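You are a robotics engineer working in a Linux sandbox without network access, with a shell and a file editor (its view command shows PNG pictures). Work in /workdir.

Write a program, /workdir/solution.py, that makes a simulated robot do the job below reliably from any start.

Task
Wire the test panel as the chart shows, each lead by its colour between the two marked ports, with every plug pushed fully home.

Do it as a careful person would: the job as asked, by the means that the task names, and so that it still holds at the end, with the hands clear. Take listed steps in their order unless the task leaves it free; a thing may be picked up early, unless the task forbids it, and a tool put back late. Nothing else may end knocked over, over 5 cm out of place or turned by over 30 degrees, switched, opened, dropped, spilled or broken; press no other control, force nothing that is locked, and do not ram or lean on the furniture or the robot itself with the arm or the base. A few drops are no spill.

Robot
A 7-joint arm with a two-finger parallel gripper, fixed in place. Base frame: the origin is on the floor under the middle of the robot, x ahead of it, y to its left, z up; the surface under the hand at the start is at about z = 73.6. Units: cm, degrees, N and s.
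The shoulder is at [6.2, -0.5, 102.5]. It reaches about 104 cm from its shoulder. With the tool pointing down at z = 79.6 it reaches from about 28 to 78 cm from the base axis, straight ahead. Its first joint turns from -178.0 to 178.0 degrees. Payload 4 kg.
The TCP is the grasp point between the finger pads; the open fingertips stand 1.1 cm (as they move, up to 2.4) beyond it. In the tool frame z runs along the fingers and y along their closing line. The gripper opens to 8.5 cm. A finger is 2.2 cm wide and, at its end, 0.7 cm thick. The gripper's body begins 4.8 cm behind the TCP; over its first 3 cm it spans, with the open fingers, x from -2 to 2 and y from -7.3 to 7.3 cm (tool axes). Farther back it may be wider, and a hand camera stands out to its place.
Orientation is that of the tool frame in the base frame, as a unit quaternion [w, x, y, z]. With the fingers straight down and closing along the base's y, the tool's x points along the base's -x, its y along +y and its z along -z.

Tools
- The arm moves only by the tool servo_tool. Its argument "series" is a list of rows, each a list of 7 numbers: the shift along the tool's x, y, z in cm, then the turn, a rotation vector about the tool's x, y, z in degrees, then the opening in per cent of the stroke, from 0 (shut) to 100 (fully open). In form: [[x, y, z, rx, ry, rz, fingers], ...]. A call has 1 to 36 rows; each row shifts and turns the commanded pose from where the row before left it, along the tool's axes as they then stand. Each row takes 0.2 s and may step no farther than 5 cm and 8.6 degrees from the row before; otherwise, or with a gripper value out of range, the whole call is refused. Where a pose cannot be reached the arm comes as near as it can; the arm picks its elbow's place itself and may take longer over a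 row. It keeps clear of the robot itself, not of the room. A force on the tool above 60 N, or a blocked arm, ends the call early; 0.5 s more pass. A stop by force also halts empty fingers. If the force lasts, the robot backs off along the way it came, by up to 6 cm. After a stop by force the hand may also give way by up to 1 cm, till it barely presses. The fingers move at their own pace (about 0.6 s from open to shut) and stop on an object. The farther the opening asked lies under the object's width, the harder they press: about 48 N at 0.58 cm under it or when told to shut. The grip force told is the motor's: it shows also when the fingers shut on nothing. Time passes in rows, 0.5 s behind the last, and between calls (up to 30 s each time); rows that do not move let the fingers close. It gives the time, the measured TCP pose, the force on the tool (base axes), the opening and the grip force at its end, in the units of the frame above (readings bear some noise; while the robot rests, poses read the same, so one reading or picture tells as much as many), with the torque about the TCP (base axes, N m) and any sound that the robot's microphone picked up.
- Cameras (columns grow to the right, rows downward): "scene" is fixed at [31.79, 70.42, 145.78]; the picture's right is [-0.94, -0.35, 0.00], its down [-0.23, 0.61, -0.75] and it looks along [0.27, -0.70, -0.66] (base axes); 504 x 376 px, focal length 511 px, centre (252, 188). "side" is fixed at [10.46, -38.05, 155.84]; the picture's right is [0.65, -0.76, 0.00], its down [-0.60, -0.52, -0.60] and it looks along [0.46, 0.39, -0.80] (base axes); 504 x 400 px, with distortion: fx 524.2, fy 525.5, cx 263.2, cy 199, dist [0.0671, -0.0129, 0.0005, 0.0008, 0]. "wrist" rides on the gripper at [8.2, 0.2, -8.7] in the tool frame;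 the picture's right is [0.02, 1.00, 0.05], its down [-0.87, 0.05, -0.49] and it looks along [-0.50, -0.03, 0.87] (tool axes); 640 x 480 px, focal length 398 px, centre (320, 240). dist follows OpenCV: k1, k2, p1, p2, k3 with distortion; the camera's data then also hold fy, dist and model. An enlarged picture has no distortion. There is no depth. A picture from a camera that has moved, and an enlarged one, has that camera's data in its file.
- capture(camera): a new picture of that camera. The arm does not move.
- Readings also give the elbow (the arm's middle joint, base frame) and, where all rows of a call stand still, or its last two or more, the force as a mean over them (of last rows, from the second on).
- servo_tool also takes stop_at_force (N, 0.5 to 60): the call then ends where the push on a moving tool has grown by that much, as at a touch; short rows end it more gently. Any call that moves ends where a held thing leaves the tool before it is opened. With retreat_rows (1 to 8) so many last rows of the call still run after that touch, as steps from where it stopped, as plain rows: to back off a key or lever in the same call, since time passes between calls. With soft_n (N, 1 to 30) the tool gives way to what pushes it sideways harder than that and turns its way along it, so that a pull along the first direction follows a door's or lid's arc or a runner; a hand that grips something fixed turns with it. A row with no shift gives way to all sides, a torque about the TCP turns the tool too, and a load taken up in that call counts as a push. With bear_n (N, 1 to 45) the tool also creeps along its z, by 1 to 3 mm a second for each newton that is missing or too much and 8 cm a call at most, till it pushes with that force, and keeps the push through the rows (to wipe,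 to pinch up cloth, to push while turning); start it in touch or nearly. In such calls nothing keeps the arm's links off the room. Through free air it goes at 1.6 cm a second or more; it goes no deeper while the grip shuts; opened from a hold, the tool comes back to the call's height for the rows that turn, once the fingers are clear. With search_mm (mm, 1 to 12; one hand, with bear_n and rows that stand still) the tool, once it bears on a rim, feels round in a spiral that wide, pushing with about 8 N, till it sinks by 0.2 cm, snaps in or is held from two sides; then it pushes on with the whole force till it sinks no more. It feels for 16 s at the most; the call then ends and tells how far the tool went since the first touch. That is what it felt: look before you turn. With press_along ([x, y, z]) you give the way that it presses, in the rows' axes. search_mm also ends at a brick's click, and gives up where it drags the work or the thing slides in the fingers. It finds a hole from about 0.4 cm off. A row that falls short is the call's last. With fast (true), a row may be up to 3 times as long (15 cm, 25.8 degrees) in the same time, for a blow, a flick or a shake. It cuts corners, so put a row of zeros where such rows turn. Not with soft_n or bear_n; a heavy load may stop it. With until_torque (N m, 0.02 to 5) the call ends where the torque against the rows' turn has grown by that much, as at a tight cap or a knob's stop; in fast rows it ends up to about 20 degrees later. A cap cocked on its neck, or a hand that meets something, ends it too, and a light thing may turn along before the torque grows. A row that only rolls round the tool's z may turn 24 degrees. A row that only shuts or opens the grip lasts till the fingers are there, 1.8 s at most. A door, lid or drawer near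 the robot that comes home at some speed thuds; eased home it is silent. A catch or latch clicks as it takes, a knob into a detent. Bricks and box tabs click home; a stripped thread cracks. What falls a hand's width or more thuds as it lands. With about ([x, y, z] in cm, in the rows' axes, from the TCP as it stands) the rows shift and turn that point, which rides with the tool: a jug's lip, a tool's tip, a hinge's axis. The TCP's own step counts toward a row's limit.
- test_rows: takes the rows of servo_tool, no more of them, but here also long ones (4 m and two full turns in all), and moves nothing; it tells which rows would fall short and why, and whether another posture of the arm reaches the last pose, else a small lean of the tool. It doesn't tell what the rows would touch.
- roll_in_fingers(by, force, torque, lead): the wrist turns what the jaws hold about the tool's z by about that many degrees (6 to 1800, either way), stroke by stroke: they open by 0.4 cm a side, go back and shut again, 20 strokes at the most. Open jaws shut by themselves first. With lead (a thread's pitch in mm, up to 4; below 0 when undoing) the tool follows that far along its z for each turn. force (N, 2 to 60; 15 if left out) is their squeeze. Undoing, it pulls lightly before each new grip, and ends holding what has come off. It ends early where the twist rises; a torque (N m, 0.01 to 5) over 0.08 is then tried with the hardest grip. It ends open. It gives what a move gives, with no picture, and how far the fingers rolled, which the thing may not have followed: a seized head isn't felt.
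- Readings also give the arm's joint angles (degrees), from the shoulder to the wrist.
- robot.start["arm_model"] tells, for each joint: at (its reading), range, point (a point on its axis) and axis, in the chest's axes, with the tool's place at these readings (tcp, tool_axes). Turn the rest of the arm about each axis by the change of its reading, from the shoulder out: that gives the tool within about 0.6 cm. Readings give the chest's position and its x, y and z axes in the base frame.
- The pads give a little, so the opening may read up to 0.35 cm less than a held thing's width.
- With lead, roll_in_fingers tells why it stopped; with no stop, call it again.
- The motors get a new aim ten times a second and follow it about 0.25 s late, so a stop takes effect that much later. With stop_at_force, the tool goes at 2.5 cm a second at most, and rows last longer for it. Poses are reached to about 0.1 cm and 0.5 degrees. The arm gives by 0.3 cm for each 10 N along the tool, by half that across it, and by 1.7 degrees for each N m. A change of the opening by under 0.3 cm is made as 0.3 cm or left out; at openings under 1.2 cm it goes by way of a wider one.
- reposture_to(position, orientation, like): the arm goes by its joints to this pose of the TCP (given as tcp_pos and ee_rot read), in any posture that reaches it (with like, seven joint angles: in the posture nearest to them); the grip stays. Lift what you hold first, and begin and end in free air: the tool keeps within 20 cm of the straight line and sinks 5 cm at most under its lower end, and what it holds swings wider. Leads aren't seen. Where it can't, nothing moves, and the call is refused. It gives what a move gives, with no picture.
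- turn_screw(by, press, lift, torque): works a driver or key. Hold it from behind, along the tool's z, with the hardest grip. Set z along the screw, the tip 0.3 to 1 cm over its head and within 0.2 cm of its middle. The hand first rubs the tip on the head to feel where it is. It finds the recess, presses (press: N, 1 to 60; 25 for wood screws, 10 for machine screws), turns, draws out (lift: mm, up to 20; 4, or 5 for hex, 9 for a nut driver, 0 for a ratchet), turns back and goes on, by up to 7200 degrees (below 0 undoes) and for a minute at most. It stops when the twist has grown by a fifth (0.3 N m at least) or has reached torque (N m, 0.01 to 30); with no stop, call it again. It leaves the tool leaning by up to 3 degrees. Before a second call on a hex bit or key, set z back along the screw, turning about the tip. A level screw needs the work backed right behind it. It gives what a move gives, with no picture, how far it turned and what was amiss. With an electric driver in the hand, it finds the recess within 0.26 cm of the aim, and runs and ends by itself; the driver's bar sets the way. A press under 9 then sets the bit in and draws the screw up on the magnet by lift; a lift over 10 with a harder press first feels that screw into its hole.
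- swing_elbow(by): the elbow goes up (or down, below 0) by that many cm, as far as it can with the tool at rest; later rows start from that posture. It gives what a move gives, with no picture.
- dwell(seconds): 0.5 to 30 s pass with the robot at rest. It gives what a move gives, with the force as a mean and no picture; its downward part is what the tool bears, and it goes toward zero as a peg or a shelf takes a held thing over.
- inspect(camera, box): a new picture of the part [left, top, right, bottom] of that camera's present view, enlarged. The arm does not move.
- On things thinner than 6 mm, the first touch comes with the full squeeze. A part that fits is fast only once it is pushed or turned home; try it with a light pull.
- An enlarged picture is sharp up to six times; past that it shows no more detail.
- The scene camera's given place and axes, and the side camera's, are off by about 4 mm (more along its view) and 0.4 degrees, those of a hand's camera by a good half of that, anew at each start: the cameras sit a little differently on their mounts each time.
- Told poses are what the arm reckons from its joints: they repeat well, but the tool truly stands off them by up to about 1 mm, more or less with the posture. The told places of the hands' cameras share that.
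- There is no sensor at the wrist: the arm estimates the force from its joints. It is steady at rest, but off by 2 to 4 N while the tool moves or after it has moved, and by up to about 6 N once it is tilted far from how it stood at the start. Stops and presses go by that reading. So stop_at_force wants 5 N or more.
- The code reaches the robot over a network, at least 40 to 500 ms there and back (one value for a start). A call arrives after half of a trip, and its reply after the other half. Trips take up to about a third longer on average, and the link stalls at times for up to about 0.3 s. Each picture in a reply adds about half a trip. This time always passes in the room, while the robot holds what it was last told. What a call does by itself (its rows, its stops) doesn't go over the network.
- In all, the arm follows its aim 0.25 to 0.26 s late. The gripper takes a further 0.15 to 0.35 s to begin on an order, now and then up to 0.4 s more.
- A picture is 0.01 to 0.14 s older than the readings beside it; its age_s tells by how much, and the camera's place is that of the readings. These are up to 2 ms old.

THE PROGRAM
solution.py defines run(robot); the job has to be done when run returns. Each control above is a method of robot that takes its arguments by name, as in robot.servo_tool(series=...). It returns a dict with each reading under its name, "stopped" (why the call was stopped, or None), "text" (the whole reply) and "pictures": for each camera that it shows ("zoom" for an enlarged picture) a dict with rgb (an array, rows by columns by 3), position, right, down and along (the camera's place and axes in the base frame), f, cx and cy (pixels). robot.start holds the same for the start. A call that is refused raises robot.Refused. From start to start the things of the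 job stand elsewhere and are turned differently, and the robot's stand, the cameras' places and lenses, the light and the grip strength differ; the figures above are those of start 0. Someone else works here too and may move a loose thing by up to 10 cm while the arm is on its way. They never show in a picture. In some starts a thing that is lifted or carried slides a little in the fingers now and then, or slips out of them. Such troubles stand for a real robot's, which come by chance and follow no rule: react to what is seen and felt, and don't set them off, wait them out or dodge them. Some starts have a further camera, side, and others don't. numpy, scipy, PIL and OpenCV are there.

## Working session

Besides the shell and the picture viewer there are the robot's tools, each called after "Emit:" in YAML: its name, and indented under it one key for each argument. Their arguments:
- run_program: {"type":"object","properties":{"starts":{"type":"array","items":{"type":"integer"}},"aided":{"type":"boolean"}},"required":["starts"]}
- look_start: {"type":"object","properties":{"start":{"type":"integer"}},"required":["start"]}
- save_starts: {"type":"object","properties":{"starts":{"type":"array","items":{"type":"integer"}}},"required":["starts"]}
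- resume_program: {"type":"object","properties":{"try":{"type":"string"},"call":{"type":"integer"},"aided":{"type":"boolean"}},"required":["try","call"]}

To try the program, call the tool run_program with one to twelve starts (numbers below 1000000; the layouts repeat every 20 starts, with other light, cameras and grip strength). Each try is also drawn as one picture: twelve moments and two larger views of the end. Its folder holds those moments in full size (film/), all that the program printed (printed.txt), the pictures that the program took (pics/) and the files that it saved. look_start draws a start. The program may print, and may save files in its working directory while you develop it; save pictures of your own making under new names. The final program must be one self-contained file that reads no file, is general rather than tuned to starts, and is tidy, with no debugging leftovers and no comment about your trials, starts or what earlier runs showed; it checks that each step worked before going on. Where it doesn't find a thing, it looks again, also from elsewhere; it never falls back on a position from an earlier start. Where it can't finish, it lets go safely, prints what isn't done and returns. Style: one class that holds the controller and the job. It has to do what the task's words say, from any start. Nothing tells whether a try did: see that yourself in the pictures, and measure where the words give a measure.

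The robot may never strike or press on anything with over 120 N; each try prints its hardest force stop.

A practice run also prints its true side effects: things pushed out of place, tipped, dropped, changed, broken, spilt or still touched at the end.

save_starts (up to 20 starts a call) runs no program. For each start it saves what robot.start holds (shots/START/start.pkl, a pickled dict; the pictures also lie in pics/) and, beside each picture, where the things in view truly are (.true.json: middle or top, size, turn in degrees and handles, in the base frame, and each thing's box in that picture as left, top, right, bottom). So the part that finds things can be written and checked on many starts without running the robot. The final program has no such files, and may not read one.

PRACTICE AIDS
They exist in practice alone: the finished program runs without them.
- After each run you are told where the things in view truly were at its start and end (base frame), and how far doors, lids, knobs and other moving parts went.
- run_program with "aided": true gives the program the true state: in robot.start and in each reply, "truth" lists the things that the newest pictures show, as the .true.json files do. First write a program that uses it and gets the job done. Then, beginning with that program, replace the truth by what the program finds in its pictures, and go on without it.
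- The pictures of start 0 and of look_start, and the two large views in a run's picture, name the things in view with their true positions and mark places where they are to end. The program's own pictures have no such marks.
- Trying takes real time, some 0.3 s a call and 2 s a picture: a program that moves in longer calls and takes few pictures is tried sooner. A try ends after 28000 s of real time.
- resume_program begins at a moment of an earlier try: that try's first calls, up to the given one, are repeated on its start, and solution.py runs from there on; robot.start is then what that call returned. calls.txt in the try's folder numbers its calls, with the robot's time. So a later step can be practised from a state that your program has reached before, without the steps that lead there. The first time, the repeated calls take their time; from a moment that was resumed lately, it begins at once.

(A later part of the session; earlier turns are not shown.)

```bash
cd /workdir && cat dev/e_plugs.py
```

```text
    # ------------------------------------------------------------------ seeing the leads

    @staticmethod
    def clear_of_fingers(view):
        """A mask that is 0 where the gripper hides the picture."""
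        mask = np.ones(view["rgb"].shape[:2], np.float32)
        inner, tip = view["gap"] / 2 - 0.1, finger_reach(view["gap"]) + 0.15
        pad = [(1.2, inner, tip), (1.2, inner + 1.2, tip), (1.2, inner, tip - 4.5), (1.4, inner + 2.0, tip - 4.5)]
        link = [(1.9, inner, tip - 4.5), (1.9, inner + 3.2, tip - 4.0), (2.2, 7.5, -6.0), (2.2, inner, -6.0)]
        for section, side in itertools.product((pad, link), (-1, 1)):
            corners = np.array([(end * x, side * y, z) for x, y, z in section for end in (-1, 1)])
            pixels = project(view, view["tcp"] + corners @ view["tool"].T)
            cv2.fillConvexPoly(mask, cv2.convexHull(np.clip(pixels, -2e4, 2e4).astype(np.int32)), 0.0)
        return mask

    def table_map(self, view, middle, extent, cell):
        """The table as from straight above, and how much each cell of it looks like each lead."""
        xs, ys = (np.arange(-half, half, cell) for half in extent)
        axes = turn("z", self.heading)[:, :2]
        corner = np.r_[middle[:2], self.origin[2] + BODY_RADIUS * self.scale] + axes @ [xs[0], ys[0]]
        cells = corner + np.dstack(np.meshgrid(xs - xs[0], ys - ys[0])) @ axes.T
        pixels, local = project(view, cells), self.to_panel(cells)
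        seen = sample(self.clear_of_fingers(view), pixels) > 0.99
        seen &= (local[..., 0] < -0.7) | (np.abs(local[..., 1]) > 34.0)
        logs = np.log(sample(view["rgb"].astype(np.float32), pixels) + 8.0)
        logs = (logs - (np.median(logs[seen], axis=0) if seen.any() else 0.0)) * seen[..., None]
        logs = cv2.GaussianBlur(logs, (0, 0), 0.6)
        light = logs.mean(-1)
        ground = cv2.medianBlur(np.clip(light * 80 + 160, 0, 255).astype(np.uint8), 2 * int(2.8 / cell) + 1)
        light = light - (ground.astype(np.float32) - 160) / 80
        red = ramp(logs[..., 0] - logs[..., 1], 0.2, 0.55)
        blue = ramp(logs[..., 2] - logs[..., 0], 0.2, 0.55)
        grey = 1.0 - np.maximum(red, blue)
        return {"corner": corner, "axes": axes, "cell": cell, "view": view, "seen": seen.astype(np.float32),
                "red": red, "blue": blue,
                "white": ramp(light, 0.12, 0.32) * grey, "black": ramp(-light, 0.22, 0.52) * grey}

    @staticmethod
    def map_cells(table, points):
        return (points - table["corner"]) @ table["axes"] / table["cell"]

    def outline(self, pose, eye):
        """Points on a plug's outline as seen from the eye, and the outline's outward directions there.

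        A pose is the middle of the body, then the heading and the rise of the pin, in degrees.
        """
        axis = plug_axis(pose)
        towards = unit(eye - pose[:3])
        side = unit(np.cross(axis, towards))
        facing = np.cross(side, axis) * np.sign(-towards @ axis)
        profile = [(t, BODY_RADIUS) for t in np.linspace(-1.05, 1.15, 8)]
        profile += [(t, 0.41 + 0.135 * (t + BODY_HALF)) for t in (-1.65, -1.83, -2.0, -2.18)]
        profile += [(t, 0.2) for t in (-2.6, -2.9)]
        points = [t * axis + sign * radius * side for t, radius in profile for sign in (-1, 1)]
        runs = [sign * axis for _ in profile for sign in (-1, 1)]
        for end, shares in ((1, (-0.8, -0.65, -0.5, 0.5, 0.65, 0.8)), (-1, (-0.82, 0.82))):
            for share in shares:
                depth = np.sqrt(1 - share ** 2)
                points.append(end * BODY_HALF * axis + BODY_RADIUS * (share * side + end * depth * facing))
                runs.append(share * facing - end * depth * side)
        return pose[:3] + self.scale * np.array(points), np.array(runs)

    def outline_edges(self, pose, view, colour, slack):
        """For each point of the outline: the nearby edge in the picture, its normal, and its contrast."""
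        points, runs = self.outline(pose, view["eye"])
        pixels = project(view, points)
        normals = unit(project(view, points + 0.01 * runs) - pixels)[:, ::-1] * [-1, 1]
        per_cm = view["f"] / np.linalg.norm(pose[:3] - view["eye"])
        step = max(0.5, per_cm / 70)
        count = int(max(slack * per_cm, 1.5) / step)
        offsets = np.arange(-count - 3, count + 4) * step
        strip = sample(view["rgb"], pixels[:, None] + offsets[:, None] * normals[:, None]).astype(float)
        level = ndimage.gaussian_filter1d(strip @ CONTRAST[colour], 1.0, axis=1)
        drop = (level[:, :-4] - level[:, 4:]) / (strip.mean((1, 2))[:, None] + 15.0)
        offsets = offsets[2:-2]
        best = 1 + (drop * (1 - 0.5 * (offsets / offsets[-1]) ** 2))[:, 1:-1].argmax(1)
        before, at, after = (drop[np.arange(len(best)), best + k] for k in (-1, 0, 1))
        fine = np.clip(0.5 * (before - after) / np.minimum(before - 2 * at + after, -1e-6), -1, 1)
        return pixels + (offsets[best] + step * fine)[:, None] * normals, normals, ramp(at, 0.04, 0.2), per_cm

    def fit_plug(self, pose, views, colour, spread, slacks=(0.4, 0.25, 0.12)):
        """Fits a plug to its edges, within the spread of the given pose. Gives the share of the outline found."""
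        first, values = np.r_[pose, 0.0], np.r_[pose, 0.0]
        spread = np.r_[spread, 0.03]
        for slack in slacks:
            edges = [self.outline_edges(values, view, colour, slack) for view in views]
            weights = np.concatenate([edge[2] for edge in edges])

            def misses(trial):
                return np.concatenate([
                    (((project(view, self.outline(trial, view["eye"])[0]) - pixels) * normals).sum(1) / per_cm
                     + trial[5]) / (0.01 + 0.3 / per_cm)
                    for view, (pixels, normals, _, per_cm) in zip(views, edges)])

            errors, shift = misses(values), np.zeros(6)
            slopes = np.column_stack([(misses(values + 1e-3 * row) - errors) / 1e-3 for row in np.eye(6)])
            for softness in (4.0, 2.0, 1.0, 1.0):
                trust = weights / (1 + ((errors + slopes @ shift) / softness) ** 2)
                shift = np.linalg.solve(slopes.T * trust @ slopes + np.diag(spread ** -2.0),
                                        (first - values) / spread ** 2 - slopes.T * trust @ errors)
            values = values + shift
        return values[:5], float(np.mean(weights * ramp(np.abs(misses(values)), 3.0, 1.5)))

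    def find_plugs(self, table, colour, floor=0.55):
        """The plugs of that colour that lie on the map, the surest first."""
        cell = 0.17
        solid = table[colour]
        if colour == "black":  # its gloss leaves a light stripe along the body
            solid = cv2.morphologyEx(solid, cv2.MORPH_CLOSE, disc(0.3 / table["cell"]))
        look = cv2.resize(solid, None, fx=table["cell"] / cell, fy=table["cell"] / cell, interpolation=cv2.INTER_AREA)
        ys, xs = np.mgrid[-22:23, -22:23] * cell / self.scale
        angles, scores = np.arange(0, 360, 10), []
        for angle in np.radians(angles):
            t, r = xs * np.cos(angle) + ys * np.sin(angle), np.abs(ys * np.cos(angle) - xs * np.sin(angle))
            parts = ((0.8, (np.abs(t) < 1.25) & (r < 0.6)), (0.2, (np.abs(t + 2.2) < 0.9) & (r < 0.22)),
                     (-0.4, (np.abs(t) < 1.3) & (np.abs(r - 1.0) < 0.25)),
                     (-0.2, (np.abs(t - 1.75) < 0.35) & (np.abs(r - 0.5) < 0.25)),
                     (-0.2, (np.abs(t + 1.9) < 0.45) & (np.abs(r - 0.7) < 0.22)))
            kernel = sum(weight * part / part.sum() for weight, part in parts)
            scores.append(cv2.filter2D(look, -1, kernel.astype(np.float32)))
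        scores = np.array(scores)
        found = []
        for row, column in peaks(scores.max(0), 0.42, 7)[:7]:
            place = table["corner"] + table["axes"] @ ((np.array([column, row]) + 0.5) * cell - table["cell"] / 2)
            for flip in (0, 180):
                guess = np.r_[place, self.heading + angles[scores[:, row, column].argmax()] + flip, 0.0]
                pose, support = self.fit_plug(guess, [table["view"]], colour, [1.0, 1.0, 0.03, 20.0, 1.0])
                body = pose[:3] + np.mgrid[-1:1:7j, -0.45:0.45:5j, 0:0:1j].reshape(3, -1).T @ turn("z", pose[3]).T
                filled = sample(solid, self.map_cells(table, body)).mean()
                ends = pose[:3] + np.linspace([1.6, -1.6], [3.4, -3.4], 10)[..., None] * plug_axis(pose)
                at_pin, at_cord = sample(solid, self.map_cells(table, ends)).mean(0)
                support *= ramp(filled, 0.3, 0.7) * (1.0 - 0.5 * ramp(at_pin - at_cord, -0.25, 0.25))
                found.append({"pose": pose, "colour": colour, "support": support})
        return self.distinct([plug for plug in found if plug["support"] > floor])

    def trace_cord(self, table, plug, length):
        """Follows the cord away from a plug, under other cords too: points and their headings towards the plug."""
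        own = table[plug["colour"]]
        middle = cv2.GaussianBlur(own, (0, 0), 0.15 / table["cell"])
        covered = np.max([table[colour] for colour in COLOURS], axis=0)
        step, bends = 0.5, np.arange(-18.0, 19.0, 3.0)
        tail = plug["pose"][:3] + plug_axis(plug["pose"]) * TAIL * self.scale
        paths, scores = np.r_[tail, plug["pose"][3]][None, None], np.zeros(1)
        for _ in range(int(length / step)):
            headings = paths[:, -1, 3:] + bends
            ahead = np.dstack([np.cos(np.radians(headings)), np.sin(np.radians(headings)), 0 * headings])
            points = paths[:, -1:, :3] - step * ahead
            cells = self.map_cells(table, points)
            totals = scores[:, None] + np.maximum(sample(middle, cells), 0.4 * sample(covered, cells))
            totals -= (bends / 40.0) ** 2
            best = np.unravel_index(np.argsort(-totals, axis=None)[:60], totals.shape)
            paths = np.concatenate([paths[best[0]], np.c_[points[best], headings[best]][:, None]], axis=1)
            scores = totals[best]
        cells = self.map_cells(table, paths[0, :, :3])
        lost = np.cumsum(sample(covered, cells) < 0.3) > 2
        return paths[0][~lost & (sample(own, cells) > 0.5)]

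    def clutter(self, table, plug=None, cord=()):
        """What lies on the map besides that plug and that piece of its cord, weighted by how high it may be."""
        black = cv2.morphologyEx(table["black"], cv2.MORPH_OPEN, disc(0.13 / table["cell"]))
        things = ramp(np.max([table["red"], table["blue"], table["white"], black], axis=0), 0.5, 0.9)
        if plug:
            tip = BODY_HALF + PIN_LENGTH[plug["colour"]]
            profile = ((tip + 0.2, 0.5), (1.5, 0.5), (1.5, 0.85), (-1.5, 0.85), (-1.5, 0.65), (TAIL - 0.4, 0.45))
            rim = [(t, side * radius, 0.0) for side in (1, -1) for t, radius in profile[::side]]
            rim = plug["pose"][:3] + self.scale * np.array(rim) @ turn("ZY", plug["pose"][3:5] * [1, -1]).T
            rim = on_plane(table["view"], project(table["view"], rim), table["corner"], UP)
            cv2.fillPoly(things, [np.int32(np.round(self.map_cells(table, rim)))], 0.0)
        if len(cord):
            cv2.polylines(things, [np.int32(np.round(self.map_cells(table, cord[:, :3])))], False, 0.0,
                          int(0.85 / table["cell"]))
        thick = cv2.morphologyEx(things, cv2.MORPH_CLOSE, disc(0.2 / table["cell"]))
        thick = cv2.morphologyEx(thick, cv2.MORPH_OPEN, disc(0.4 / table["cell"]))
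        raised = sum(table[colour] for colour in {self.wiring[index] for index in self.plugged}) > 0.5
        return np.max([1.5 * thick, np.where(raised, 1.0, 0.45) * things, 0.15 * (1.0 - table["seen"])], axis=0)

    def covered(self, plug):
        """Whether a cord lies on the plug, which breaks the even shading along its body or its tail."""
        view, pose = plug["table"]["view"], plug["pose"]
        for first, last, radius, limit in ((-1.0, 1.0, 0.35, 0.42), (TAIL, -1.0, 0.12, 0.63)):
            core = np.mgrid[first:last:0.05, -radius:radius:7j, 0:0:1j][..., 0].transpose(1, 2, 0)
            core = pose[:3] + self.scale * core @ turn("ZY", pose[3:5] * [1, -1]).T
            logs = np.log(sample(view["rgb"], project(view, core)) + 15.0)
            if np.ptp(ndimage.uniform_filter1d(logs, 4, axis=0), axis=0).max(-1).mean() > limit:
                return True
        return False

    def scan_table(self, colours):
        """Looks over the table, from one place after another, until the loose plugs of these colours are seen."""
        spots = [(x, y, pitch) for x, pitch in ((-17.0, 0.0), (-9.0, 10.0)) for y in (-10.0, 6.0, -26.0, 22.0)]
        spots += [(-34.0, y, 0.0) for y in (-12.0, 14.0, -36.0)] + [(-14.0, y, 0.0) for y in (-42.0, 38.0)]
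        missing = {colour: len(self.open_ports(colour)) for colour in colours}
        plugs = []
        for count, (x, y, pitch) in enumerate(spots):
            target = self.from_panel([x, y, 0.0])
            view = self.look_at(target, (self.heading, 0.0, pitch - 13.0), 38.0)
            table = self.table_map(view, self.from_panel([x - 4.0, y, 0.0]), (24.0, 35.0), 0.1)
            plugs += [dict(plug, table=table) for colour in colours for plug in self.find_plugs(table, colour)]
            plugs = self.distinct([plug for plug in plugs if not self.in_a_port(plug, plug["table"]["view"])])
            sure = [plug["colour"] for plug in plugs if plug["support"] > 0.75]
            if all(sure.count(colour) >= missing[colour] for colour in colours) or (sure and count >= 2):
                break
        print('scan', [(p['colour'], self.to_panel(p['pose'][:3])[:2].round(1), round(p['pose'][3]), round(p['support'], 2)) for p in plugs])  # DBG
        return [plug for colour in colours
                for plug in [plug for plug in plugs if plug["colour"] == colour][:missing[colour]]]

    @staticmethod
    def distinct(plugs):
        kept = []
        for plug in sorted(plugs, key=lambda plug: -plug["support"]):
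            if not any(other["colour"] == plug["colour"] and same_plug(other["pose"], plug["pose"]) for other in kept):
                kept.append(plug)
        return kept

    def in_a_port(self, plug, view):
        """Whether a plug taken to lie on the table is one that sits in a port."""
        x, y, _ = self.to_panel(on_plane(view, project(view, plug["pose"][:3]), self.port(0), UP))
        return any(np.hypot(x + BODY_HALF, y - PORT_Y[index]) < 1.5 for index in self.plugged)

    def examine(self, plug):
        """Measures a plug from close by, from the side and from above. None if it is not there."""
        place, colour = plug["pose"][:3], plug["colour"]
        heading = self.wrist_heading(plug["pose"][3], place)
        above, attitude = self.viewpoint(place, (heading, 0.0, -12.0), 23.0)
        sideways = turn("z", heading)[:, 1] * 10.0
        self.travel(min(above + sideways, above - sideways, key=lambda aside: self.reach(aside, attitude)), attitude)
        views = [self.look()]
        self.move(above, attitude)
        views.append(self.look())
        table = self.table_map(views[1], place, (18.0, 18.0), 0.06)
        found = [other for other in self.find_plugs(table, colour, 0.35)
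                 if np.linalg.norm(other["pose"][:3] - place) < 3.0 and not self.in_a_port(other, views[1])]
        for other in sorted(found, key=lambda other: np.linalg.norm(other["pose"][:3] - place) - 3 * other["support"]):
            sight = views[1]["eye"] - other["pose"][:3]
            fits = [self.fit_plug(other["pose"] + np.r_[sight * lift / sight[2], 0.0, 0.0], views, colour,
                                  [0.5, 0.5, 0.4, 8.0, 10.0], (0.35, 0.2, 0.1, 0.1)) for lift in (0.0, 0.6, 1.3, 2.2)]
            pose, support = max(fits, key=lambda fit: fit[1])
            resting = self.origin[2] + self.scale * (BODY_RADIUS + 1.15 * abs(np.sin(np.radians(pose[4]))))
            if pose[2] < resting + 0.25:
                pose[:3] += sight * (resting - pose[2]) / sight[2]
            print('examine', colour, pose, support, 'height', pose[2] - self.origin[2] - BODY_RADIUS * self.scale, self.true_error(pose, colour))  # DBG
            if support > 0.55:
                return {"pose": pose, "colour": colour, "support": support, "table": table}
        return None
```

```bash
cd /workdir && cat dev/c_panel.py; cat dev/dbg.py dev/full.py; cat br rd mk
```

```text
    # ------------------------------------------------------------------ the panel

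    def from_panel(self, points):
        return self.origin + self.scale * np.asarray(points, float) @ turn("z", self.heading).T

    def to_panel(self, points):
        return (points - self.origin) @ turn("z", self.heading) / self.scale

    def port(self, index):
        return self.from_panel([0.0, PORT_Y[index], PORT_Z])

    @staticmethod
    def box_colours(logs):
        """How much each pixel looks like each of the coloured boxes, from its colour against a neutral one."""
        chroma = logs[..., [0, 2]] - logs[..., 1:2]
        strength = np.linalg.norm(chroma, axis=-1) + 1e-6
        return {name: ramp(strength, 0.15, 0.28) * ramp(chroma @ np.float32(hue) / strength, 0.85, 0.95)
                for name, hue in BOX_HUES.items()}

    def spot_panel(self, views):
        """Sets the panel's rough place from its coloured boxes; gives how well they match, up to 1."""
        points, owners = [], []
        for name, (right, left, top) in BOXES.items():
            for y in np.linspace(right + 1.2, left - 1.2, 5 if name == "teal" else 3):
                points += [(0.0, y, 2.7), (0.0, y, top - 1.0), (3.0, y, top), (8.5, y, top), (-4.0, y, 0.0)]
                owners += [name] * 4 + [None]
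        points += [(x, y, z) for x, z in ((0.0, 4.0), (4.0, 7.0)) for y in (14.0, 19.0, -34.0)]
        owners += [None] * 6
        weights = np.array([[1.0 if owner == name else -0.7 for name in BOXES] for owner in owners], np.float32)
        points = np.array(points) * self.scale
        maps = [self.box_colours(log_colour(view["rgb"], 1.0)) for view in views]
        maps = [cv2.GaussianBlur(np.dstack(list(colours.values())), (0, 0), 2.0) for colours in maps]

        def best_of(xs, ys, headings):
            origins = np.array([(x, y, self.origin[2]) for x in xs for y in ys if 40 < np.hypot(x, y) < 95])
            scores = np.zeros((len(headings), len(origins)))
            for row, heading in enumerate(headings):
                placed = origins[:, None] + points @ turn("z", heading).T
                for view, colours in zip(views, maps):
                    scores[row] += (sample(colours, project(view, placed)) * weights).sum((1, 2))
            row, column = np.unravel_index(scores.argmax(), scores.shape)
            return origins[column], float(headings[row]), scores.max() / (weights > 0).sum()

        origin, heading, _ = best_of(np.arange(-10, 95, 2.5), np.arange(-90, 90, 2.5), np.arange(-100, 101, 8))
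        near = np.arange(-3.0, 3.1, 0.5)
        self.origin, self.heading, match = best_of(origin[0] + near, origin[1] + near, heading + 2.5 * near)
        return match

    def face_picture(self, view, middle, half):
        """A part of the panel's front as seen square on; what is hidden is not a number."""
        ys, zs = (centre + FACE_CELL * np.arange(-count, count + 1) for centre, count in zip(middle, half))
        y, z = np.meshgrid(ys, zs)
        shade = np.where(self.clear_of_fingers(view), view["rgb"][..., :2].mean(-1), np.nan).astype(np.float32)
        return sample(shade, project(view, self.from_panel(np.dstack([0 * y, y, z]))), np.nan)

    def find_marks(self, view, patterns, middle, slack, floor):
        """Where the patterns show on the panel's front, within the slack of the middle; best first."""
        rows, columns = (size // 2 for size in patterns[0].shape)
        play = np.round(np.divide(slack, FACE_CELL) * np.ones(2)).astype(int)
        shade = self.face_picture(view, middle, play + [columns, rows])
        hidden = ndimage.maximum_filter(np.isnan(shade), patterns[0].shape)[rows:-rows, columns:-columns]
        scores = [cv2.matchTemplate(np.nan_to_num(shade), pattern, cv2.TM_CCOEFF_NORMED) for pattern in patterns]
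        score = np.where(hidden, -1.0, np.max(scores, axis=0))
        marks = []
        for row, column in peaks(score, floor, 21):
            if 0 < row < score.shape[0] - 1 and 0 < column < score.shape[1] - 1:
                lines = np.array([score[row, column - 1:column + 2], score[row - 1:row + 2, column]])
                if lines.min() > 0:
                    fine = 0.5 * (lines[:, 0] - lines[:, 2]) / (lines @ [1.0, -2.0, 1.0] - 1e-9)
                    place = middle + FACE_CELL * ([column, row] - play + fine)
                    marks.append({"place": place, "pixel": project(view, self.from_panel([0.0, *place])),
                                  "score": score[row, column]})
        return marks

    def port_patterns(self, view):
        """A port's hole and rings, for both sizes of hole and for dark and light paint."""
        radius = np.hypot(*np.mgrid[-19:20, -19:20]) * FACE_CELL
        blur = max(0.8, 0.7 * np.linalg.norm(self.origin - view["eye"]) / view["f"] / FACE_CELL)
        rings = [np.select([radius < hole, radius < hole + 0.07, radius < 0.44, radius < 0.64],
                           [0.0, 1.6, paint, 1.0], paint) for hole, paint in ((0.21, 0.35), (0.31, 0.25), (0.21, 1.1))]
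        return [cv2.GaussianBlur(ring.astype(np.float32), (0, 0), blur) for ring in rings]

    def middle_ports(self, view):
        """Sightings of the row of four evenly spaced ports, for a panel that is known only roughly."""
        marks = self.find_marks(view, self.port_patterns(view), (0.0, PORT_Z), (13.0, 4.5), 0.55)[:20]
        best, best_score = [], 0.0
        for row in itertools.combinations(sorted(marks, key=lambda mark: -mark["place"][0]), 4):
            steps = -np.diff([mark["place"] for mark in row], axis=0)
            score = sum(mark["score"] for mark in row)
            if np.ptp(steps, axis=0).max() < 0.35 and np.abs(steps - [4.6, 0.0]).max() < 0.9 and score > best_score:
                best, best_score = row, score
        return [(view, (0.0, y, PORT_Z), mark["pixel"]) for y, mark in zip(PORT_Y[2:], best)]

    def sight_marks(self, view, slack):
        """Sightings of the empty ports and of the labels: the view, the place on the panel and the pixel."""
        rings = self.port_patterns(view)
        sought = [(rings, y, PORT_Z) for index, y in enumerate(PORT_Y) if index not in self.plugged and slack < 1.5]
        sought += [([label], PORT_Y[index], LABEL_Z) for index, label in self.labels.items()]
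        return [(view, (0.0, y, z), mark["pixel"]) for patterns, y, z in sought
                for mark in self.find_marks(view, patterns, (y, z), slack, 0.7)[:1]]

    def fit_panel(self, sightings, spread):
        """Fits the panel's origin, heading and scale and the camera's mounting; gives the typical miss in cm."""
        first = np.r_[self.origin, self.heading, self.scale, self.mount_error]
        spread = np.r_[spread[:5], [spread[5]] * 6] + 1e-4

        def errors(values):
            self.origin, self.heading, self.scale, self.mount_error = values[:3], values[3], values[4], values[5:]
            misses = []
            for view, mark, pixel in sightings:
                point = self.from_panel(mark)
                misses.append((project(self.corrected(view, self.mount_error), point) - pixel)
                              * np.linalg.norm(point - view["eye"]) / view["f"])
            return np.r_[np.ravel(misses) / 0.04, (values - first) / spread]

        fit = least_squares(errors, first, loss="soft_l1", x_scale=spread)
        return 0.04 * np.percentile(np.abs(errors(fit.x)[:-len(first)]), 75)

    def survey_panel(self):
        """Finds the ports from several sides, which also calibrates the hand camera, and notes their labels."""
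        self.labels = {}
        middle = self.from_panel([0.0, 0.0, PORT_Z])
        views = [self.look_at(middle, (self.heading + swing, 0.0, 25.0), 30.0) for swing in (-15.0, 25.0)]
        sightings = [sighting for view in views for sighting in self.middle_ports(view)]
        if len(sightings) < 8 or self.fit_panel(sightings, [5.0, 5.0, 2.0, 10.0, 0.1, 0.0]) > 0.3:
            return False
        for y, swing, roll, pitch, distance in ((17, 20, 0, 28, 26), (0, 75, -35, 0, 24), (-4, 10, 0, 0, 21),
                                                (0, -50, 25, 0, 24), (-17, -5, 0, 28, 26), (0, 10, 0, 35, 26)):
            target = self.from_panel([0.0, y, PORT_Z])
            views.append(self.look_at(target, (self.heading + swing, roll, pitch), distance))
        for slack in (1.0, 0.4):
            sightings = [sighting for view in views for sighting in self.sight_marks(view, slack)]
            miss = self.fit_panel(sightings, [5.0, 5.0, 2.0, 10.0, 0.1, 0.3])
            views = [self.corrected(view, self.mount_error) for view in views]
        inward = turn("z", self.heading)[:, 0]
        for index, y in enumerate(PORT_Y):
            lines = [self.port(index) - view["eye"] for view in views]
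            for best in np.argsort([-(line @ inward) / (line @ line) for line in lines]):
                label = self.face_picture(views[best], (y, LABEL_Z), (50, 18))
                if not np.isnan(label).any():
                    self.labels[index] = label
                    break
        print('survey', len(sightings), miss, self.origin, self.heading, self.scale, self.mount_error)  # DBG
        return miss < 0.12 and len({mark for _, mark, _ in sightings}) >= 6

    def find_panel(self):
        views = [self.make_view(picture, False) for name, picture in self.robot.start["pictures"].items()
                 if name != "wrist"]
        match = self.spot_panel([self.lens, *views])
        self.take_posture()
        for _ in range(3):
            if match > 0.5 and self.survey_panel():
                return True
            self.origin[2], self.scale, self.mount_error = TABLE_Z, 1.0, np.zeros(6)
            match = self.search_panel()
        return False

    def search_panel(self):
        """Looks round for the panel's coloured boxes."""
        views, azimuth = [], bearing(self.lens["tcp"])
        for heading in (azimuth + 45.0, azimuth + 10.0, azimuth - 25.0):
            self.travel(turn("z", heading) @ [45.0, 0.0, self.origin[2] + 36.0], (heading, 0.0, 20.0))
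            views.append(self.look())
        views.append(self.make_view(self.robot.capture(camera="scene")["pictures"]["scene"], False))
        return self.spot_panel(views)

    def track_panel(self, view):
        """Follows the panel, which stands loose, by its ports and labels. False if it is not about where it was."""
        before = self.origin, self.heading
        for slacks in ((0.5,), (3.5, 0.5)):
            for slack in slacks:
                sightings = self.sight_marks(view, slack)
                found = len(sightings) >= 2 and self.fit_panel(sightings, [1.0, 1.0, 0.03, 2.0, 0.0, 0.0]) < 0.1
                if not found:
                    break
            print('track', slacks, len(sightings), found, self.origin - before[0], self.heading - before[1])  # DBG
            if found:
                return True
            self.origin, self.heading = before
        return False

    def find_panel_again(self):
        for attempt in range(3):
            if attempt:
                self.search_panel()
            middle = self.from_panel([0.0, 0.0, PORT_Z])
            if all(self.track_panel(self.look_at(middle, (self.heading + swing, 0.0, 25.0), distance))
                   for swing, distance in ((0.0, 36.0), (15.0, 28.0))):
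                return True
        return False

    # ------------------------------------------------------------------ the chart

    def chart_boxes(self, view):
        """The pixels of the teal, green and orange boxes as they are drawn in a row on the chart."""
        logs, light = log_colour(view["rgb"], 1.0), view["rgb"].min(-1)
        paper = np.median(logs[light >= np.percentile(light, 92)], axis=0)
        choices = []
        for likeness in self.box_colours(logs - paper).values():
            mask = cv2.morphologyEx(np.uint8(likeness > 0.3), cv2.MORPH_CLOSE, disc(view["f"] / 80))
            blobs, count = ndimage.label(ndimage.binary_opening(ndimage.binary_fill_holes(mask), disc(view["f"] / 55)))
            cut_off = np.r_[blobs[0], blobs[-1]]
            choices.append([np.argwhere(blobs == label) for label in range(1, count + 1) if label not in cut_off])
        for boxes in itertools.product(*choices):
            teal, green, orange = (box.mean(0) for box in boxes)
            span = teal[1] - orange[1]
            if (np.linalg.norm(0.36 * teal + 0.64 * orange - green) < 0.08 * span
                    and all(0.08 < len(box) / span ** 2 < 0.6 for box in boxes)):
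                return boxes
        return None

    def chart_colours(self, view):
        """The colours of the lines that leave the chart's row of boxes, from left to right."""
        rgb = view["rgb"].astype(np.float32)
        boxes = self.chart_boxes(view)
        if not boxes:
            return []
        rows, columns = np.concatenate([box[np.unique(box[:, 1], return_index=True)[1][8:-8]] for box in boxes]).T
        slope, row = least_squares(lambda line: np.polyval(line, columns) - rows, [0.0, np.median(rows)],
                                   loss="soft_l1").x
        middle = boxes[0][:, 1].mean()
        span = middle - boxes[2][:, 1].mean()
        # The hand camera sees the chart upside down.
        columns = np.arange(middle + 1.2 * span, middle - 1.14 * span, -0.5)
        pixels = np.column_stack([columns, slope * columns + row])
        strip = np.mean([sample(rgb, pixels - [0.0, share * span]) for share in (0.05, 0.06, 0.07)], axis=0)
        strip /= ndimage.median_filter(strip, (int(span), 1), mode="reflect") + 1.0
        lines, _ = ndimage.label(ndimage.binary_closing(strip.min(1) < 0.87, np.ones(int(0.15 * span))))
        colours = []
        for (line,) in ndimage.find_objects(lines):
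            third = (line.stop - line.start) // 3
            red, green, blue = strip[line.start + third:line.stop - third].mean(0)
            if third > 0.02 * span:
                colours.append("red" if red > green + 0.2 else "blue" if blue > red + 0.2
                               else "white" if green > 0.6 else "black")
        return colours[-len(PORT_Y):]

    def read_chart(self):
        for y, swing, distance in ((0, 0, 42), (-8, 0, 44), (8, 0, 44), (0, 12, 50), (0, -12, 50), (0, 0, 36)):
            view = self.look_at(self.from_panel([22.0, y, 15.5]), (self.heading + swing, 0.0, 40.0), distance)
            boxes = self.chart_boxes(view)
            if not boxes:
                continue
            teal, _, orange = (box.mean(0)[::-1] for box in boxes)
            colours = self.chart_colours(self.zoom(teal, 2.7 * np.linalg.norm(teal - orange)))
            print('chart', colours)  # DBG
            if sorted(colours) == sorted(2 * COLOURS):
                self.wiring = colours
                return True
        return False


import pickle as _pk, time as _tm
np.set_printoptions(precision=3, suppress=True, linewidth=200, legacy='1.25')
_log=open('log.txt','w',buffering=1); _print=print
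def print(*a): _print(*a,file=_log)
class Dbg(PanelWiring):
    nv = 0
    truth = None
    def read(self, reply):
        PanelWiring.read(self, reply); self.reply = reply
        extra = [l for l in reply['text'].split('\n') if not l.startswith(('clock','tcp_pos','ee_rot','contact_f','torque','finger_gap','grip_f','joint','elbow','chest'))]
        print('  . t%.1f' % reply['clock'], self.tcp, self.attitude.round(1), 'F', self.force, 'gap', self.gap, reply['grip_force'], 'J', self.joints.round().astype(int), (self.stopped or '')[:60], [e[:150] for e in extra if not e.startswith(('mean force','stopped in'))] or '')
    def make_view(self, picture, on_hand=True):
        v = PanelWiring.make_view(self, picture, on_hand); v['n'] = self.nv
        w = dict(v); w['png'] = cv2.imencode('.png', w.pop('rgb'))[1]
        w['state'] = {k: x for k, x in self.__dict__.items() if k in ('origin','heading','scale','mount_error','attitude','opening','plugged','wiring','table','finger_tip')}
        w['truth'] = self.robot.truth
        _pk.dump(w, open('v%03d.pkl' % self.nv, 'wb')); print('  view', self.nv, 'call', self.robot.calls); self.nv += 1
        return v
    def held_pose(self, held):
        axis = self.axes @ [-np.cos(np.radians(held[3])), 0.0, -np.sin(np.radians(held[3]))]
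        return np.r_[self.tcp + self.axes @ held[:3], bearing(axis), np.degrees(np.arcsin(axis[2]))]
    def true_error(self, pose, colour):
        L=[x for x in (self.robot.truth or []) if x['name']==colour+' patch plug']
        if not L: return None
        c=pose[:3]+plug_axis(pose)*(PIN_LENGTH[colour]-1)/2*self.scale
        x=min(L,key=lambda x:np.linalg.norm(c-x['centre']))
        return 'TRUE', np.r_[(c-x['centre'])@turn('z',pose[3]),(pose[3]-x['yaw'])%180-90,pose[4],x['tilt']-90].round(2)
class Tap:
    def __init__(s, r): s.r = r; s.start = r.start; s.Refused = r.Refused; s.truth = r.start.get('truth'); s.calls = 0
    def __getattr__(s, k):
        f = getattr(s.r, k)
        def g(**kw):
            s.calls += 1
            o = f(**kw)
            if o.get('truth') and o.get('pictures'): s.truth = o['truth']
            return o
        return g
def run(robot):
    t=_tm.time()
    Dbg(Tap(robot)).run()
    print('real',_tm.time()-t)
#!/bin/sh
python3 dev/brief.py "$@" | sed 's/stopped in row \([0-9]*\): the force[ a-z]*/row\1 /g; s/ Not done: no [a-z]* plug is fully home in p\?//g; s/ end-\?0\.[01] snap//g; s/ G(0\.0,-\?0\.[01])//g'
#!/bin/sh
awk "/=== round $2 /,/=== round $(($2+1)) /" runs/$1/log.txt | sed 's/  */ /g; s/\[ /[/g' | grep -v '^efforts\|^scan' | cut -c1-${4:-200} | sed -n "${3:-1,200}p"
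#!/bin/bash
cd /workdir; cat dev/[a-z]_*.py dev/dbg.py dev/$1.py > solution.py; python3 -m py_compile solution.py; date
```

```bash
cd /workdir && ./br runs/011_start8 runs/011_start0; grep -n "push blue" runs/011_start8/log.txt | sed 's/  */ /g' | head -70
```

```text
##### runs/011_start8
 survey 42 0.040 chart8
r0 c20 v13: s8 ex-white P(2 n6 max11) gap2=0.05/1.0
r1 c54 v20: s1 ex-white G(0.1,0.0) P(1 n4 max10) gap1=0.07/1.0
r2 c82 v25: s6 ex-black P(3 n9 max12) ok3
r3 c119 v32: s1 ex-black P(0 n6 max9) T(-0.0,0.2,-0.0) gap0=0.05/0.59
r4 c149 v37: s4 ex-blue SLID42 [  0.3  -0.   -0.4 -10.3] H42(-0.3,-0.1,0.4,-9) H43(-0.4,-0.1,0.3,-9) P(4 n41 max14 end0.8 NO) gap4=0.75/0.18
r5 c233 v45: s4 ex-blue shift [ -7. -11.] 2 G(0.3,-0.1)
r6 c251 v49: s3 ex-blue P(4 n12 max11 end0.7 NO) T! T(0.9,-0.2,0.9) gap4=0.22/1.0 P(4 n8 max12 end0.5 snap) T! T(0.6,-0.1,0.5) gap4=0.13/0.99 P(4 n9 max12 end0.8 NO) T! T(0.7,-0.1,0.7) ok4
r7 c328 v58: s1 ex-blue P(7 n10 max10 end0.6 NO) T! T(0.4,-0.2,1.2) gap7=0.38/1.0 P(7 n10 max8 end0.8 NO) T! T(0.6,-0.2,1.1) gap7=0.33/1.0 P(7 n8 max9 end0.7 NO) T! T(0.5,-0.2,0.9) gap7=0.29/1.0
r8 c401 v65: s2 ex-red shift [5. 0.] 4 G(0.3,0.0)
r9 c417 v68: s2 ex-red G(0.3,-0.0) UNFIT FAIL 1.32 None gap5=1.60/0.11
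r10 c441 v73: s2 ex-red UNFIT FAIL 1.32 None gap5=1.59/0.1
r11 c465 v78: s2 ex-red UNFIT FAIL 1.32 None gap5=1.60/0.1
r12 c489 v83: s2 ex-red shift [-7. -5.] 2
r13 c505 v86: s2 ex-red UNFIT FAIL 1.32 None gap5=1.57/0.11
r14 c529 v91: s2 ex-red shift [-5. -2.] 2
r15 c545 v94: s2 ex-red UNFIT FAIL 1.32 None gap5=1.58/0.11
r16 c569 v99: s2 ex-red shift [-9. -1.] 2
r17 c589 v104: s2 ex-red shift [-9. -1.] 10 G(0.5,0.0)
r18 c609 v109: END [0, 1, 2, 3, 4, 7] real 1415.8460943698883
##### runs/011_start0
 survey 40 0.025 chart8
r0 c20 v13: s8 ex-white P(2 n6 max10) gap2=0.04/0.99
r1 c52 v19: s1 ex-white shift [-1.  5.] 2
r2 c68 v22: s1 ex-white G(0.2,0.0) P(1 n10 max12) gap1=0.04/1.0
r3 c105 v27: s6 ex-blue P(4 n11 max11) ok4
r4 c140 v32: s1 POSTURE OOR ex-blue P(7 n7 max12) ok7
r5 c188 v45: s4 ex-red shift [ -2. -13.] 8 covered G(0.4,0.0)
r6 c204 v48: s4 ex-red P(5 n6 max10) gap5=0.03/0.99
r7 c235 v53: s1 ex-red shift [ 3. -8.] 5 covered G(0.2,-0.0)
r8 c253 v57: s1 ex-red G(0.5,0.0) P(6 n4 max11) gap6=0.06/1.0
r9 c281 v62: s2 ex-black P(3 n5 max12) ok3
r10 c310 v67: s1 ex-black
r11 c316 v70: s1 ex-black
r12 c322 v73: s1 ex-black
r13 c328 v76: s1 ex-black
r14 c334 v79: s1 ex-black
r15 c340 v82: s1 ex-black
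r16 c346 v85: s1 ex-black
r17 c352 v88: s1 ex-black
r18 c358 v91: END [1, 2, 3, 4, 5, 6, 7]real 844.2096288204193
257: push blue 4 [-1.268 -0.023 -0.051 -0.378 -2.5 ] 3.1 False
259: push blue 4 [-1.268 -0.023 -0.041 -1.025 -1.7 ] 4.9 False
261: push blue 4 [-1.258 -0.021 -0.041 -1.077 -0.9 ] 7.3 False
263: push blue 4 [-1.239 -0.018 -0.061 -1.837 0.6 ] 11.4 False
265: push blue 4 [-1.204 -0.041 -0.131 -2.293 -0.2 ] 12.7 False
270: push blue 4 [-1.261 -0.062 -0.001 -0.96 -2.3 ] 1.9 False
272: push blue 4 [-1.251 -0.061 0.009 -1.598 -0.7 ] 6.3 False
274: push blue 4 [-1.243 -0.049 0.019 -2.282 -0.2 ] 8.3 False
276: push blue 4 [-1.231 -0.057 0.019 -2.488 0.6 ] 11.0 False
278: push blue 4 [-1.145 -0.03 -0.051 -2.447 0.3 ] 13.0 False
283: push blue 4 [-1.563 -0.028 -0.101 -0.269 -0.3 ] -1.3 False
285: push blue 4 [-1.455 -0.058 -0.131 -0.515 0.2 ] -0.5 False
287: push blue 4 [-1.302 -0.06 -0.091 -1.107 -0.2 ] 1.0 False
289: push blue 4 [-1.251 -0.061 -0.101 -1.122 0.5 ] 3.2 False
291: push blue 4 [-1.259 -0.072 -0.131 -1.898 1.5 ] 5.7 False
293: push blue 4 [-1.249 -0.07 -0.141 -2.006 2.4 ] 8.5 False
295: push blue 4 [-1.228 -0.077 -0.181 -1.664 2.9 ] 11.0 False
297: push blue 4 [-1.153 -0.042 -0.291 -1.421 2.7 ] 13.5 False
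303: push blue 4 [-1.625 -0.019 0.269 0.421 -1.6 ] 2.6 False
305: push blue 4 [-1.617 -0.008 0.239 -0.128 -1.4 ] 4.5 False
307: push blue 4 [-1.568 0.002 0.099 -0.267 -1.8 ] 7.9 False
309: push blue 4 [-1.535 -0.012 -0.001 0.18 -2. ] 9.3 False
311: push blue 4 [-1.441 -0.025 -0.181 0.838 -3.8 ] 8.5 False
313: push blue 4 [-1.419 -0.031 -0.211 0.386 -3.3 ] 12.0 False
318: push blue 4 [-1.321 0.038 -0.341 0.742 -0.8 ] 1.5 False
320: push blue 4 [-1.303 0.052 -0.371 0.254 -0.5 ] 3.5 False
322: push blue 4 [-1.238 0.033 -0.511 0.417 -1.3 ] 5.9 False
324: push blue 4 [-1.209 0.039 -0.561 0.245 -1.6 ] 6.3 False
326: push blue 4 [-1.132 0.064 -0.671 -0.057 -2. ] 7.3 False
328: push blue 4 [-1.087 0.042 -0.741 -0.667 -2.6 ] 8.9 False
330: push blue 4 [-0.946 0.048 -0.901 -0.656 -3.2 ] 10.0 False
332: push blue 4 [-0.649 0.094 -0.621 0.614 -4.2 ] 5.9 False
334: push blue 4 [-0.569 0.099 -0.701 0.238 -4. ] 7.4 False
336: push blue 4 [-0.477 0.096 -0.791 0.249 -4.5 ] 8.4 False
338: push blue 4 [-0.263 0.095 -0.811 0.126 -4.4 ] 8.0 False
340: push blue 4 [-0.214 0.105 -0.801 -0.053 -4.3 ] 9.5 False
342: push blue 4 [-0.09 0.097 -0.841 -0.613 -4.1 ] 10.3 False
344: push blue 4 [ 0.094 0.091 -0.841 -0.988 -3.5 ] 10.1 False
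346: push blue 4 [ 0.269 0.084 -0.841 -1.142 -3.7 ] 10.4 False
348: push blue 4 [ 0.469 0.101 -0.861 -0.754 -3.8 ] 9.9 False
350: push blue 4 [ 0.772 0.056 -0.621 -1.913 -1.1 ] 8.0 False
414: push blue 4 [-0.542 0.01 0.039 1.195 -0.8 ] 1.2 False
416: push blue 4 [-0.542 0.01 0.049 0.63 2.2 ] 7.0 False
418: push blue 4 [-0.533 0.012 0.059 -0.138 2.9 ] 9.5 False
420: push blue 4 [-0.432 0.02 0.049 0.11 3.1 ] 10.4 False
422: push blue 4 [-0.381 0.02 0.029 -0.222 1.9 ] 10.5 False
424: push blue 4 [-0.151 -0.019 -0.011 -0.575 0.8 ] 9.1 False
426: push blue 4 [-0.058 -0.022 -0.021 0.466 1. ] 10.7 False
428: push blue 4 [ 0.175 -0.02 -0.061 -0.612 1.3 ] 9.3 False
430: push blue 4 [ 0.32 -0.034 -0.071 -1.132 1.3 ] 10.0 False
432: push blue 4 [ 0.428 -0.014 -0.051 -1.249 1.4 ] 10.0 False
434: push blue 4 [ 0.559 -0.061 -0.051 -1.595 1.4 ] 9.2 False
436: push blue 4 [ 0.725 -0.081 -0.061 -1.067 1.6 ] 9.1 False
452: push blue 4 [-0.252 0.017 0.011 -0.235 1. ] 2.0 False
454: push blue 4 [-0.242 0.018 0.031 -0.989 2.7 ] 7.6 False
456: push blue 4 [-0.243 0.028 0.031 -1.668 3.3 ] 9.9 False
458: push blue 4 [-0.107 0.061 0.021 -0.996 3.6 ] 10.7 False
460: push blue 4 [ 0.075 0.062 0.021 -0.602 3.5 ] 10.8 False
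462: push blue 4 [ 0.187 0.06 0.021 -0.52 3.5 ] 10.9 False
464: push blue 4 [ 0.338 0.066 0.001 -0.8 3.3 ] 11.3 False
466: push blue 4 [ 0.519 0.076 0.011 -0.966 3. ] 11.7 True
482: push blue 4 [-0.156 0.061 -0.007 1.919 0.9 ] 1.9 False
484: push blue 4 [-0.148 0.073 0.003 1.306 2.5 ] 6.4 False
486: push blue 4 [-0.138 0.074 0.003 0.497 3.1 ] 8.3 False
488: push blue 4 [-0.138 0.074 0.013 0.188 4. ] 11.5 False
490: push blue 4 [0.148 0.059 0.003 0.694 3.4 ] 10.8 False
492: push blue 4 [ 0.265 0.088 -0.007 0.757 3.4 ] 10.5 False
494: push blue 4 [ 0.424 0.043 -0.007 0.559 3. ] 10.4 False
496: push blue 4 [ 0.524 0.049 -0.007 1.065 2.7 ] 9.8 False
498: push blue 4 [0.756 0.055 0.003 0.54 2.5 ] 9.9 False
```

```bash
cd /workdir && ls runs/011_start8 | grep -v pkl; cat dev/brief.py; cat dev/ed.py; cat shots/0/pics/*scene*.true.json | head -c 3000
```

```text
calls.txt
film
film.png
log.txt
pics
printed.txt
solution.py
import sys,re
for d in sys.argv[1:]:
    print('#####',d); cur=''; pushes=[]
    def flush():
        global cur,pushes
        if pushes: cur+=' P(%s n%d max%.0f end%s %s)'%(pushes[0][0],len(pushes),max(p[2] for p in pushes),pushes[-1][1],'snap' if pushes[-1][3]=='True' else 'NO'); pushes=[]
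    v=0
    for l in open(d+'/log.txt'):
        l=l.rstrip()
        if l.startswith('  . '):
            if 'reach' in l: flush(); cur+=' OOR'
            elif 'blocked' in l: flush(); cur+=' BLOCK'
            m=re.search(r"heard: ([^']*)",l)
            if m and m.group(1)!='snap': flush(); cur+=' HEARD:'+m.group(1)
            continue
        if l.startswith('  view'): v=int(l.split()[1])+1; continue
        m=re.match(r'  push (\w+) (\d) \[ *(\S+).*\] (\S+) (\w+)',l)
        if m: pushes.append((m.group(2),'%.1f'%float(m.group(3)),float(m.group(4)),m.group(5))); continue
        flush()
        if l.startswith('==='): print(cur); cur='r%s c%s v%d:'%(l.split()[2],l.split()[-1],v)
        elif l.startswith('examine'): cur+=' ex-'+l.split()[1]
        elif l.startswith('grip'): cur+=' G(%.1f,%.1f)'%(float(re.search(r"'cost': ([-\d.e]+)",l).group(1)),float(l.split()[-1]))
        elif l.startswith('track'):
            m=re.search(r'(\d+) (True|False) \[(.*)\] (\S+)',l); x=[float(a) for a in m.group(3).split()]
            if m.group(2)=='False': cur+=' T!'
            elif max(map(abs,x))>0.15 or abs(float(m.group(4)))>0.4: cur+=' T(%.1f,%.1f,%.1f)'%(x[0],x[1],float(m.group(4)))
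        elif l.startswith('gap'): a=l.split(); cur+=' ok'+a[1] if -0.15<float(a[3])<0.03 and float(a[4])>0.75 else ' gap%s=%.2f/%s'%(a[1],float(a[3]),a[4])
        elif l.startswith('scan'): cur+=' s%d'%l.count('array')
        elif l.startswith('chart'): cur+=' chart%d'%(l.count("'")//2)
        elif l.startswith('survey'): cur+=' survey %s %.3f'%(l.split()[1],float(l.split()[2]))
        elif l.startswith('held'):
            m=re.search(r"array\(\[(.*)\]\)",l)
            if m:
                x=[float(a) for a in m.group(1).split(',')]
                if max(map(abs,x[:3]))>0.22 or abs(x[4]-x[5])>3: cur+=' H%s(%.1f,%.1f,%.1f,%.0f)'%(l.split()[2],*x[:3],x[4]-x[5])
        elif l.startswith(('efforts','  rel','  #')): pass
        else: cur+=' '+l[:40]
    print(cur)
import re,sys
def sub(f,a,b,n=1):
    p='/workdir/dev/'+f; s=open(p).read()
    assert s.count(a)>=1,(f,a)
    assert n!=1 or s.count(a)==1,(f,a,s.count(a))
    open(p,'w').write(s.replace(a,b))
def method(f,name,new):
    p='/workdir/dev/'+f; s=open(p).read()
    m=re.search(r'^    def '+name+r'\(.*?(?=^    def |^    @|^    # ---|\Z)',s,re.S|re.M)
    assert m,name
    tail='\n' if m.end()<len(s) else ''
    open(p,'w').write(s[:m.start()]+(new.strip('\n')+'\n'+tail if new.strip() else '')+s[m.end():])
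{"time_s": 0.0, "things": [{"name": "black patch lead", "centre": [57.7, -6.9, 74.1], "corners": [[52.1, 3.1, 74.3], [58.0, -16.7, 74.5], [60.6, -16.2, 74.8], [57.9, 3.1, 74.3]], "top_z": 74.8, "box": [248, 159, 285, 227]}, {"name": "black patch plug", "centre": [51.7, 5.2, 74.3], "size": [1.4, 1.4, 4.8], "yaw": 11.0, "tilt": 90, "foot_top_z": [73.5, 75.1], "box": [272, 227, 281, 246]}, {"name": "black patch plug", "centre": [58.7, 5.1, 74.3], "size": [1.4, 1.4, 4.8], "yaw": -21.0, "tilt": 90, "foot_top_z": [73.5, 75.1], "box": [234, 219, 252, 234]}, {"name": "white patch lead", "centre": [54.5, -16.1, 74.0], "corners": [[51.4, -21.0, 73.8], [54.1, -22.0, 73.9], [60.1, -10.6, 74.4], [53.2, -8.3, 74.3]], "top_z": 74.4, "box": [265, 154, 316, 190]}, {"name": "white patch plug", "centre": [52.7, -6.0, 74.3], "size": [1.4, 1.4, 5.2], "yaw": -166.0, "tilt": 90, "foot_top_z": [73.4, 75.2], "box": [286, 189, 293, 207]}, {"name": "white patch plug", "centre": [61.5, -8.7, 74.3], "size": [1.4, 1.4, 5.2], "yaw": 146.0, "tilt": 89, "foot_top_z": [73.4, 75.3], "box": [244, 175, 265, 186]}, {"name": "red patch lead", "centre": [55.2, 14.8, 74.0], "corners": [[48.5, 18.5, 74.3], [58.6, 10.2, 73.8], [60.6, 12.5, 73.9], [51.0, 20.1, 74.3]], "top_z": 74.3, "box": [217, 245, 269, 296]}, {"name": "red patch plug", "centre": [46.7, 20.1, 74.3], "size": [1.4, 1.4, 5.2], "yaw": -132.0, "tilt": 90, "foot_top_z": [73.4, 75.3], "box": [268, 292, 285, 316]}, {"name": "red patch plug", "centre": [49.2, 21.6, 74.3], "size": [1.4, 1.4, 5.2], "yaw": -130.0, "tilt": 90, "foot_top_z": [73.4, 75.3], "box": [251, 295, 268, 319]}, {"name": "blue patch lead", "centre": [38.2, -9.6, 73.9], "corners": [[35.7, 3.7, 74.3], [34.0, -18.6, 73.8], [37.9, -19.0, 74.0], [45.7, -0.4, 74.3]], "top_z": 74.3, "box": [316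, 177, 392, 252]}, {"name": "blue patch plug", "centre": [36.1, 6.1, 74.3], "size": [1.4, 1.4, 5.2], "yaw": 171.0, "tilt": 90, "foot_top_z": [73.4, 75.2], "box": [351, 252, 363, 272]}, {"name": "blue patch plug", "centre": [45.9, 1.9, 74.3], "size": [1.4, 1.4, 5.2], "yaw": 173.0, "tilt": 90, "foot_top_z": [73.4, 75.2], "box": [305, 223, 317, 242]}, {"name": "test panel", "centre": [74.6, 11.2, 78.1], "size": [62.8, 12.6, 9.0], "yaw": -96.0, "tilt": 0, "foot_top_z": [73.6, 82.6], "box": [6, 115, 256, 375]}, {"name": "wiring chart", "centre": [92.4, 5.3, 86.0], "size": [39.2, 18.0, 24.8], "yaw": -100.0, "tilt": 0, "foot_top_z": [73.6, 98.4], "box": [0, 41, 179, 266]}]}
```

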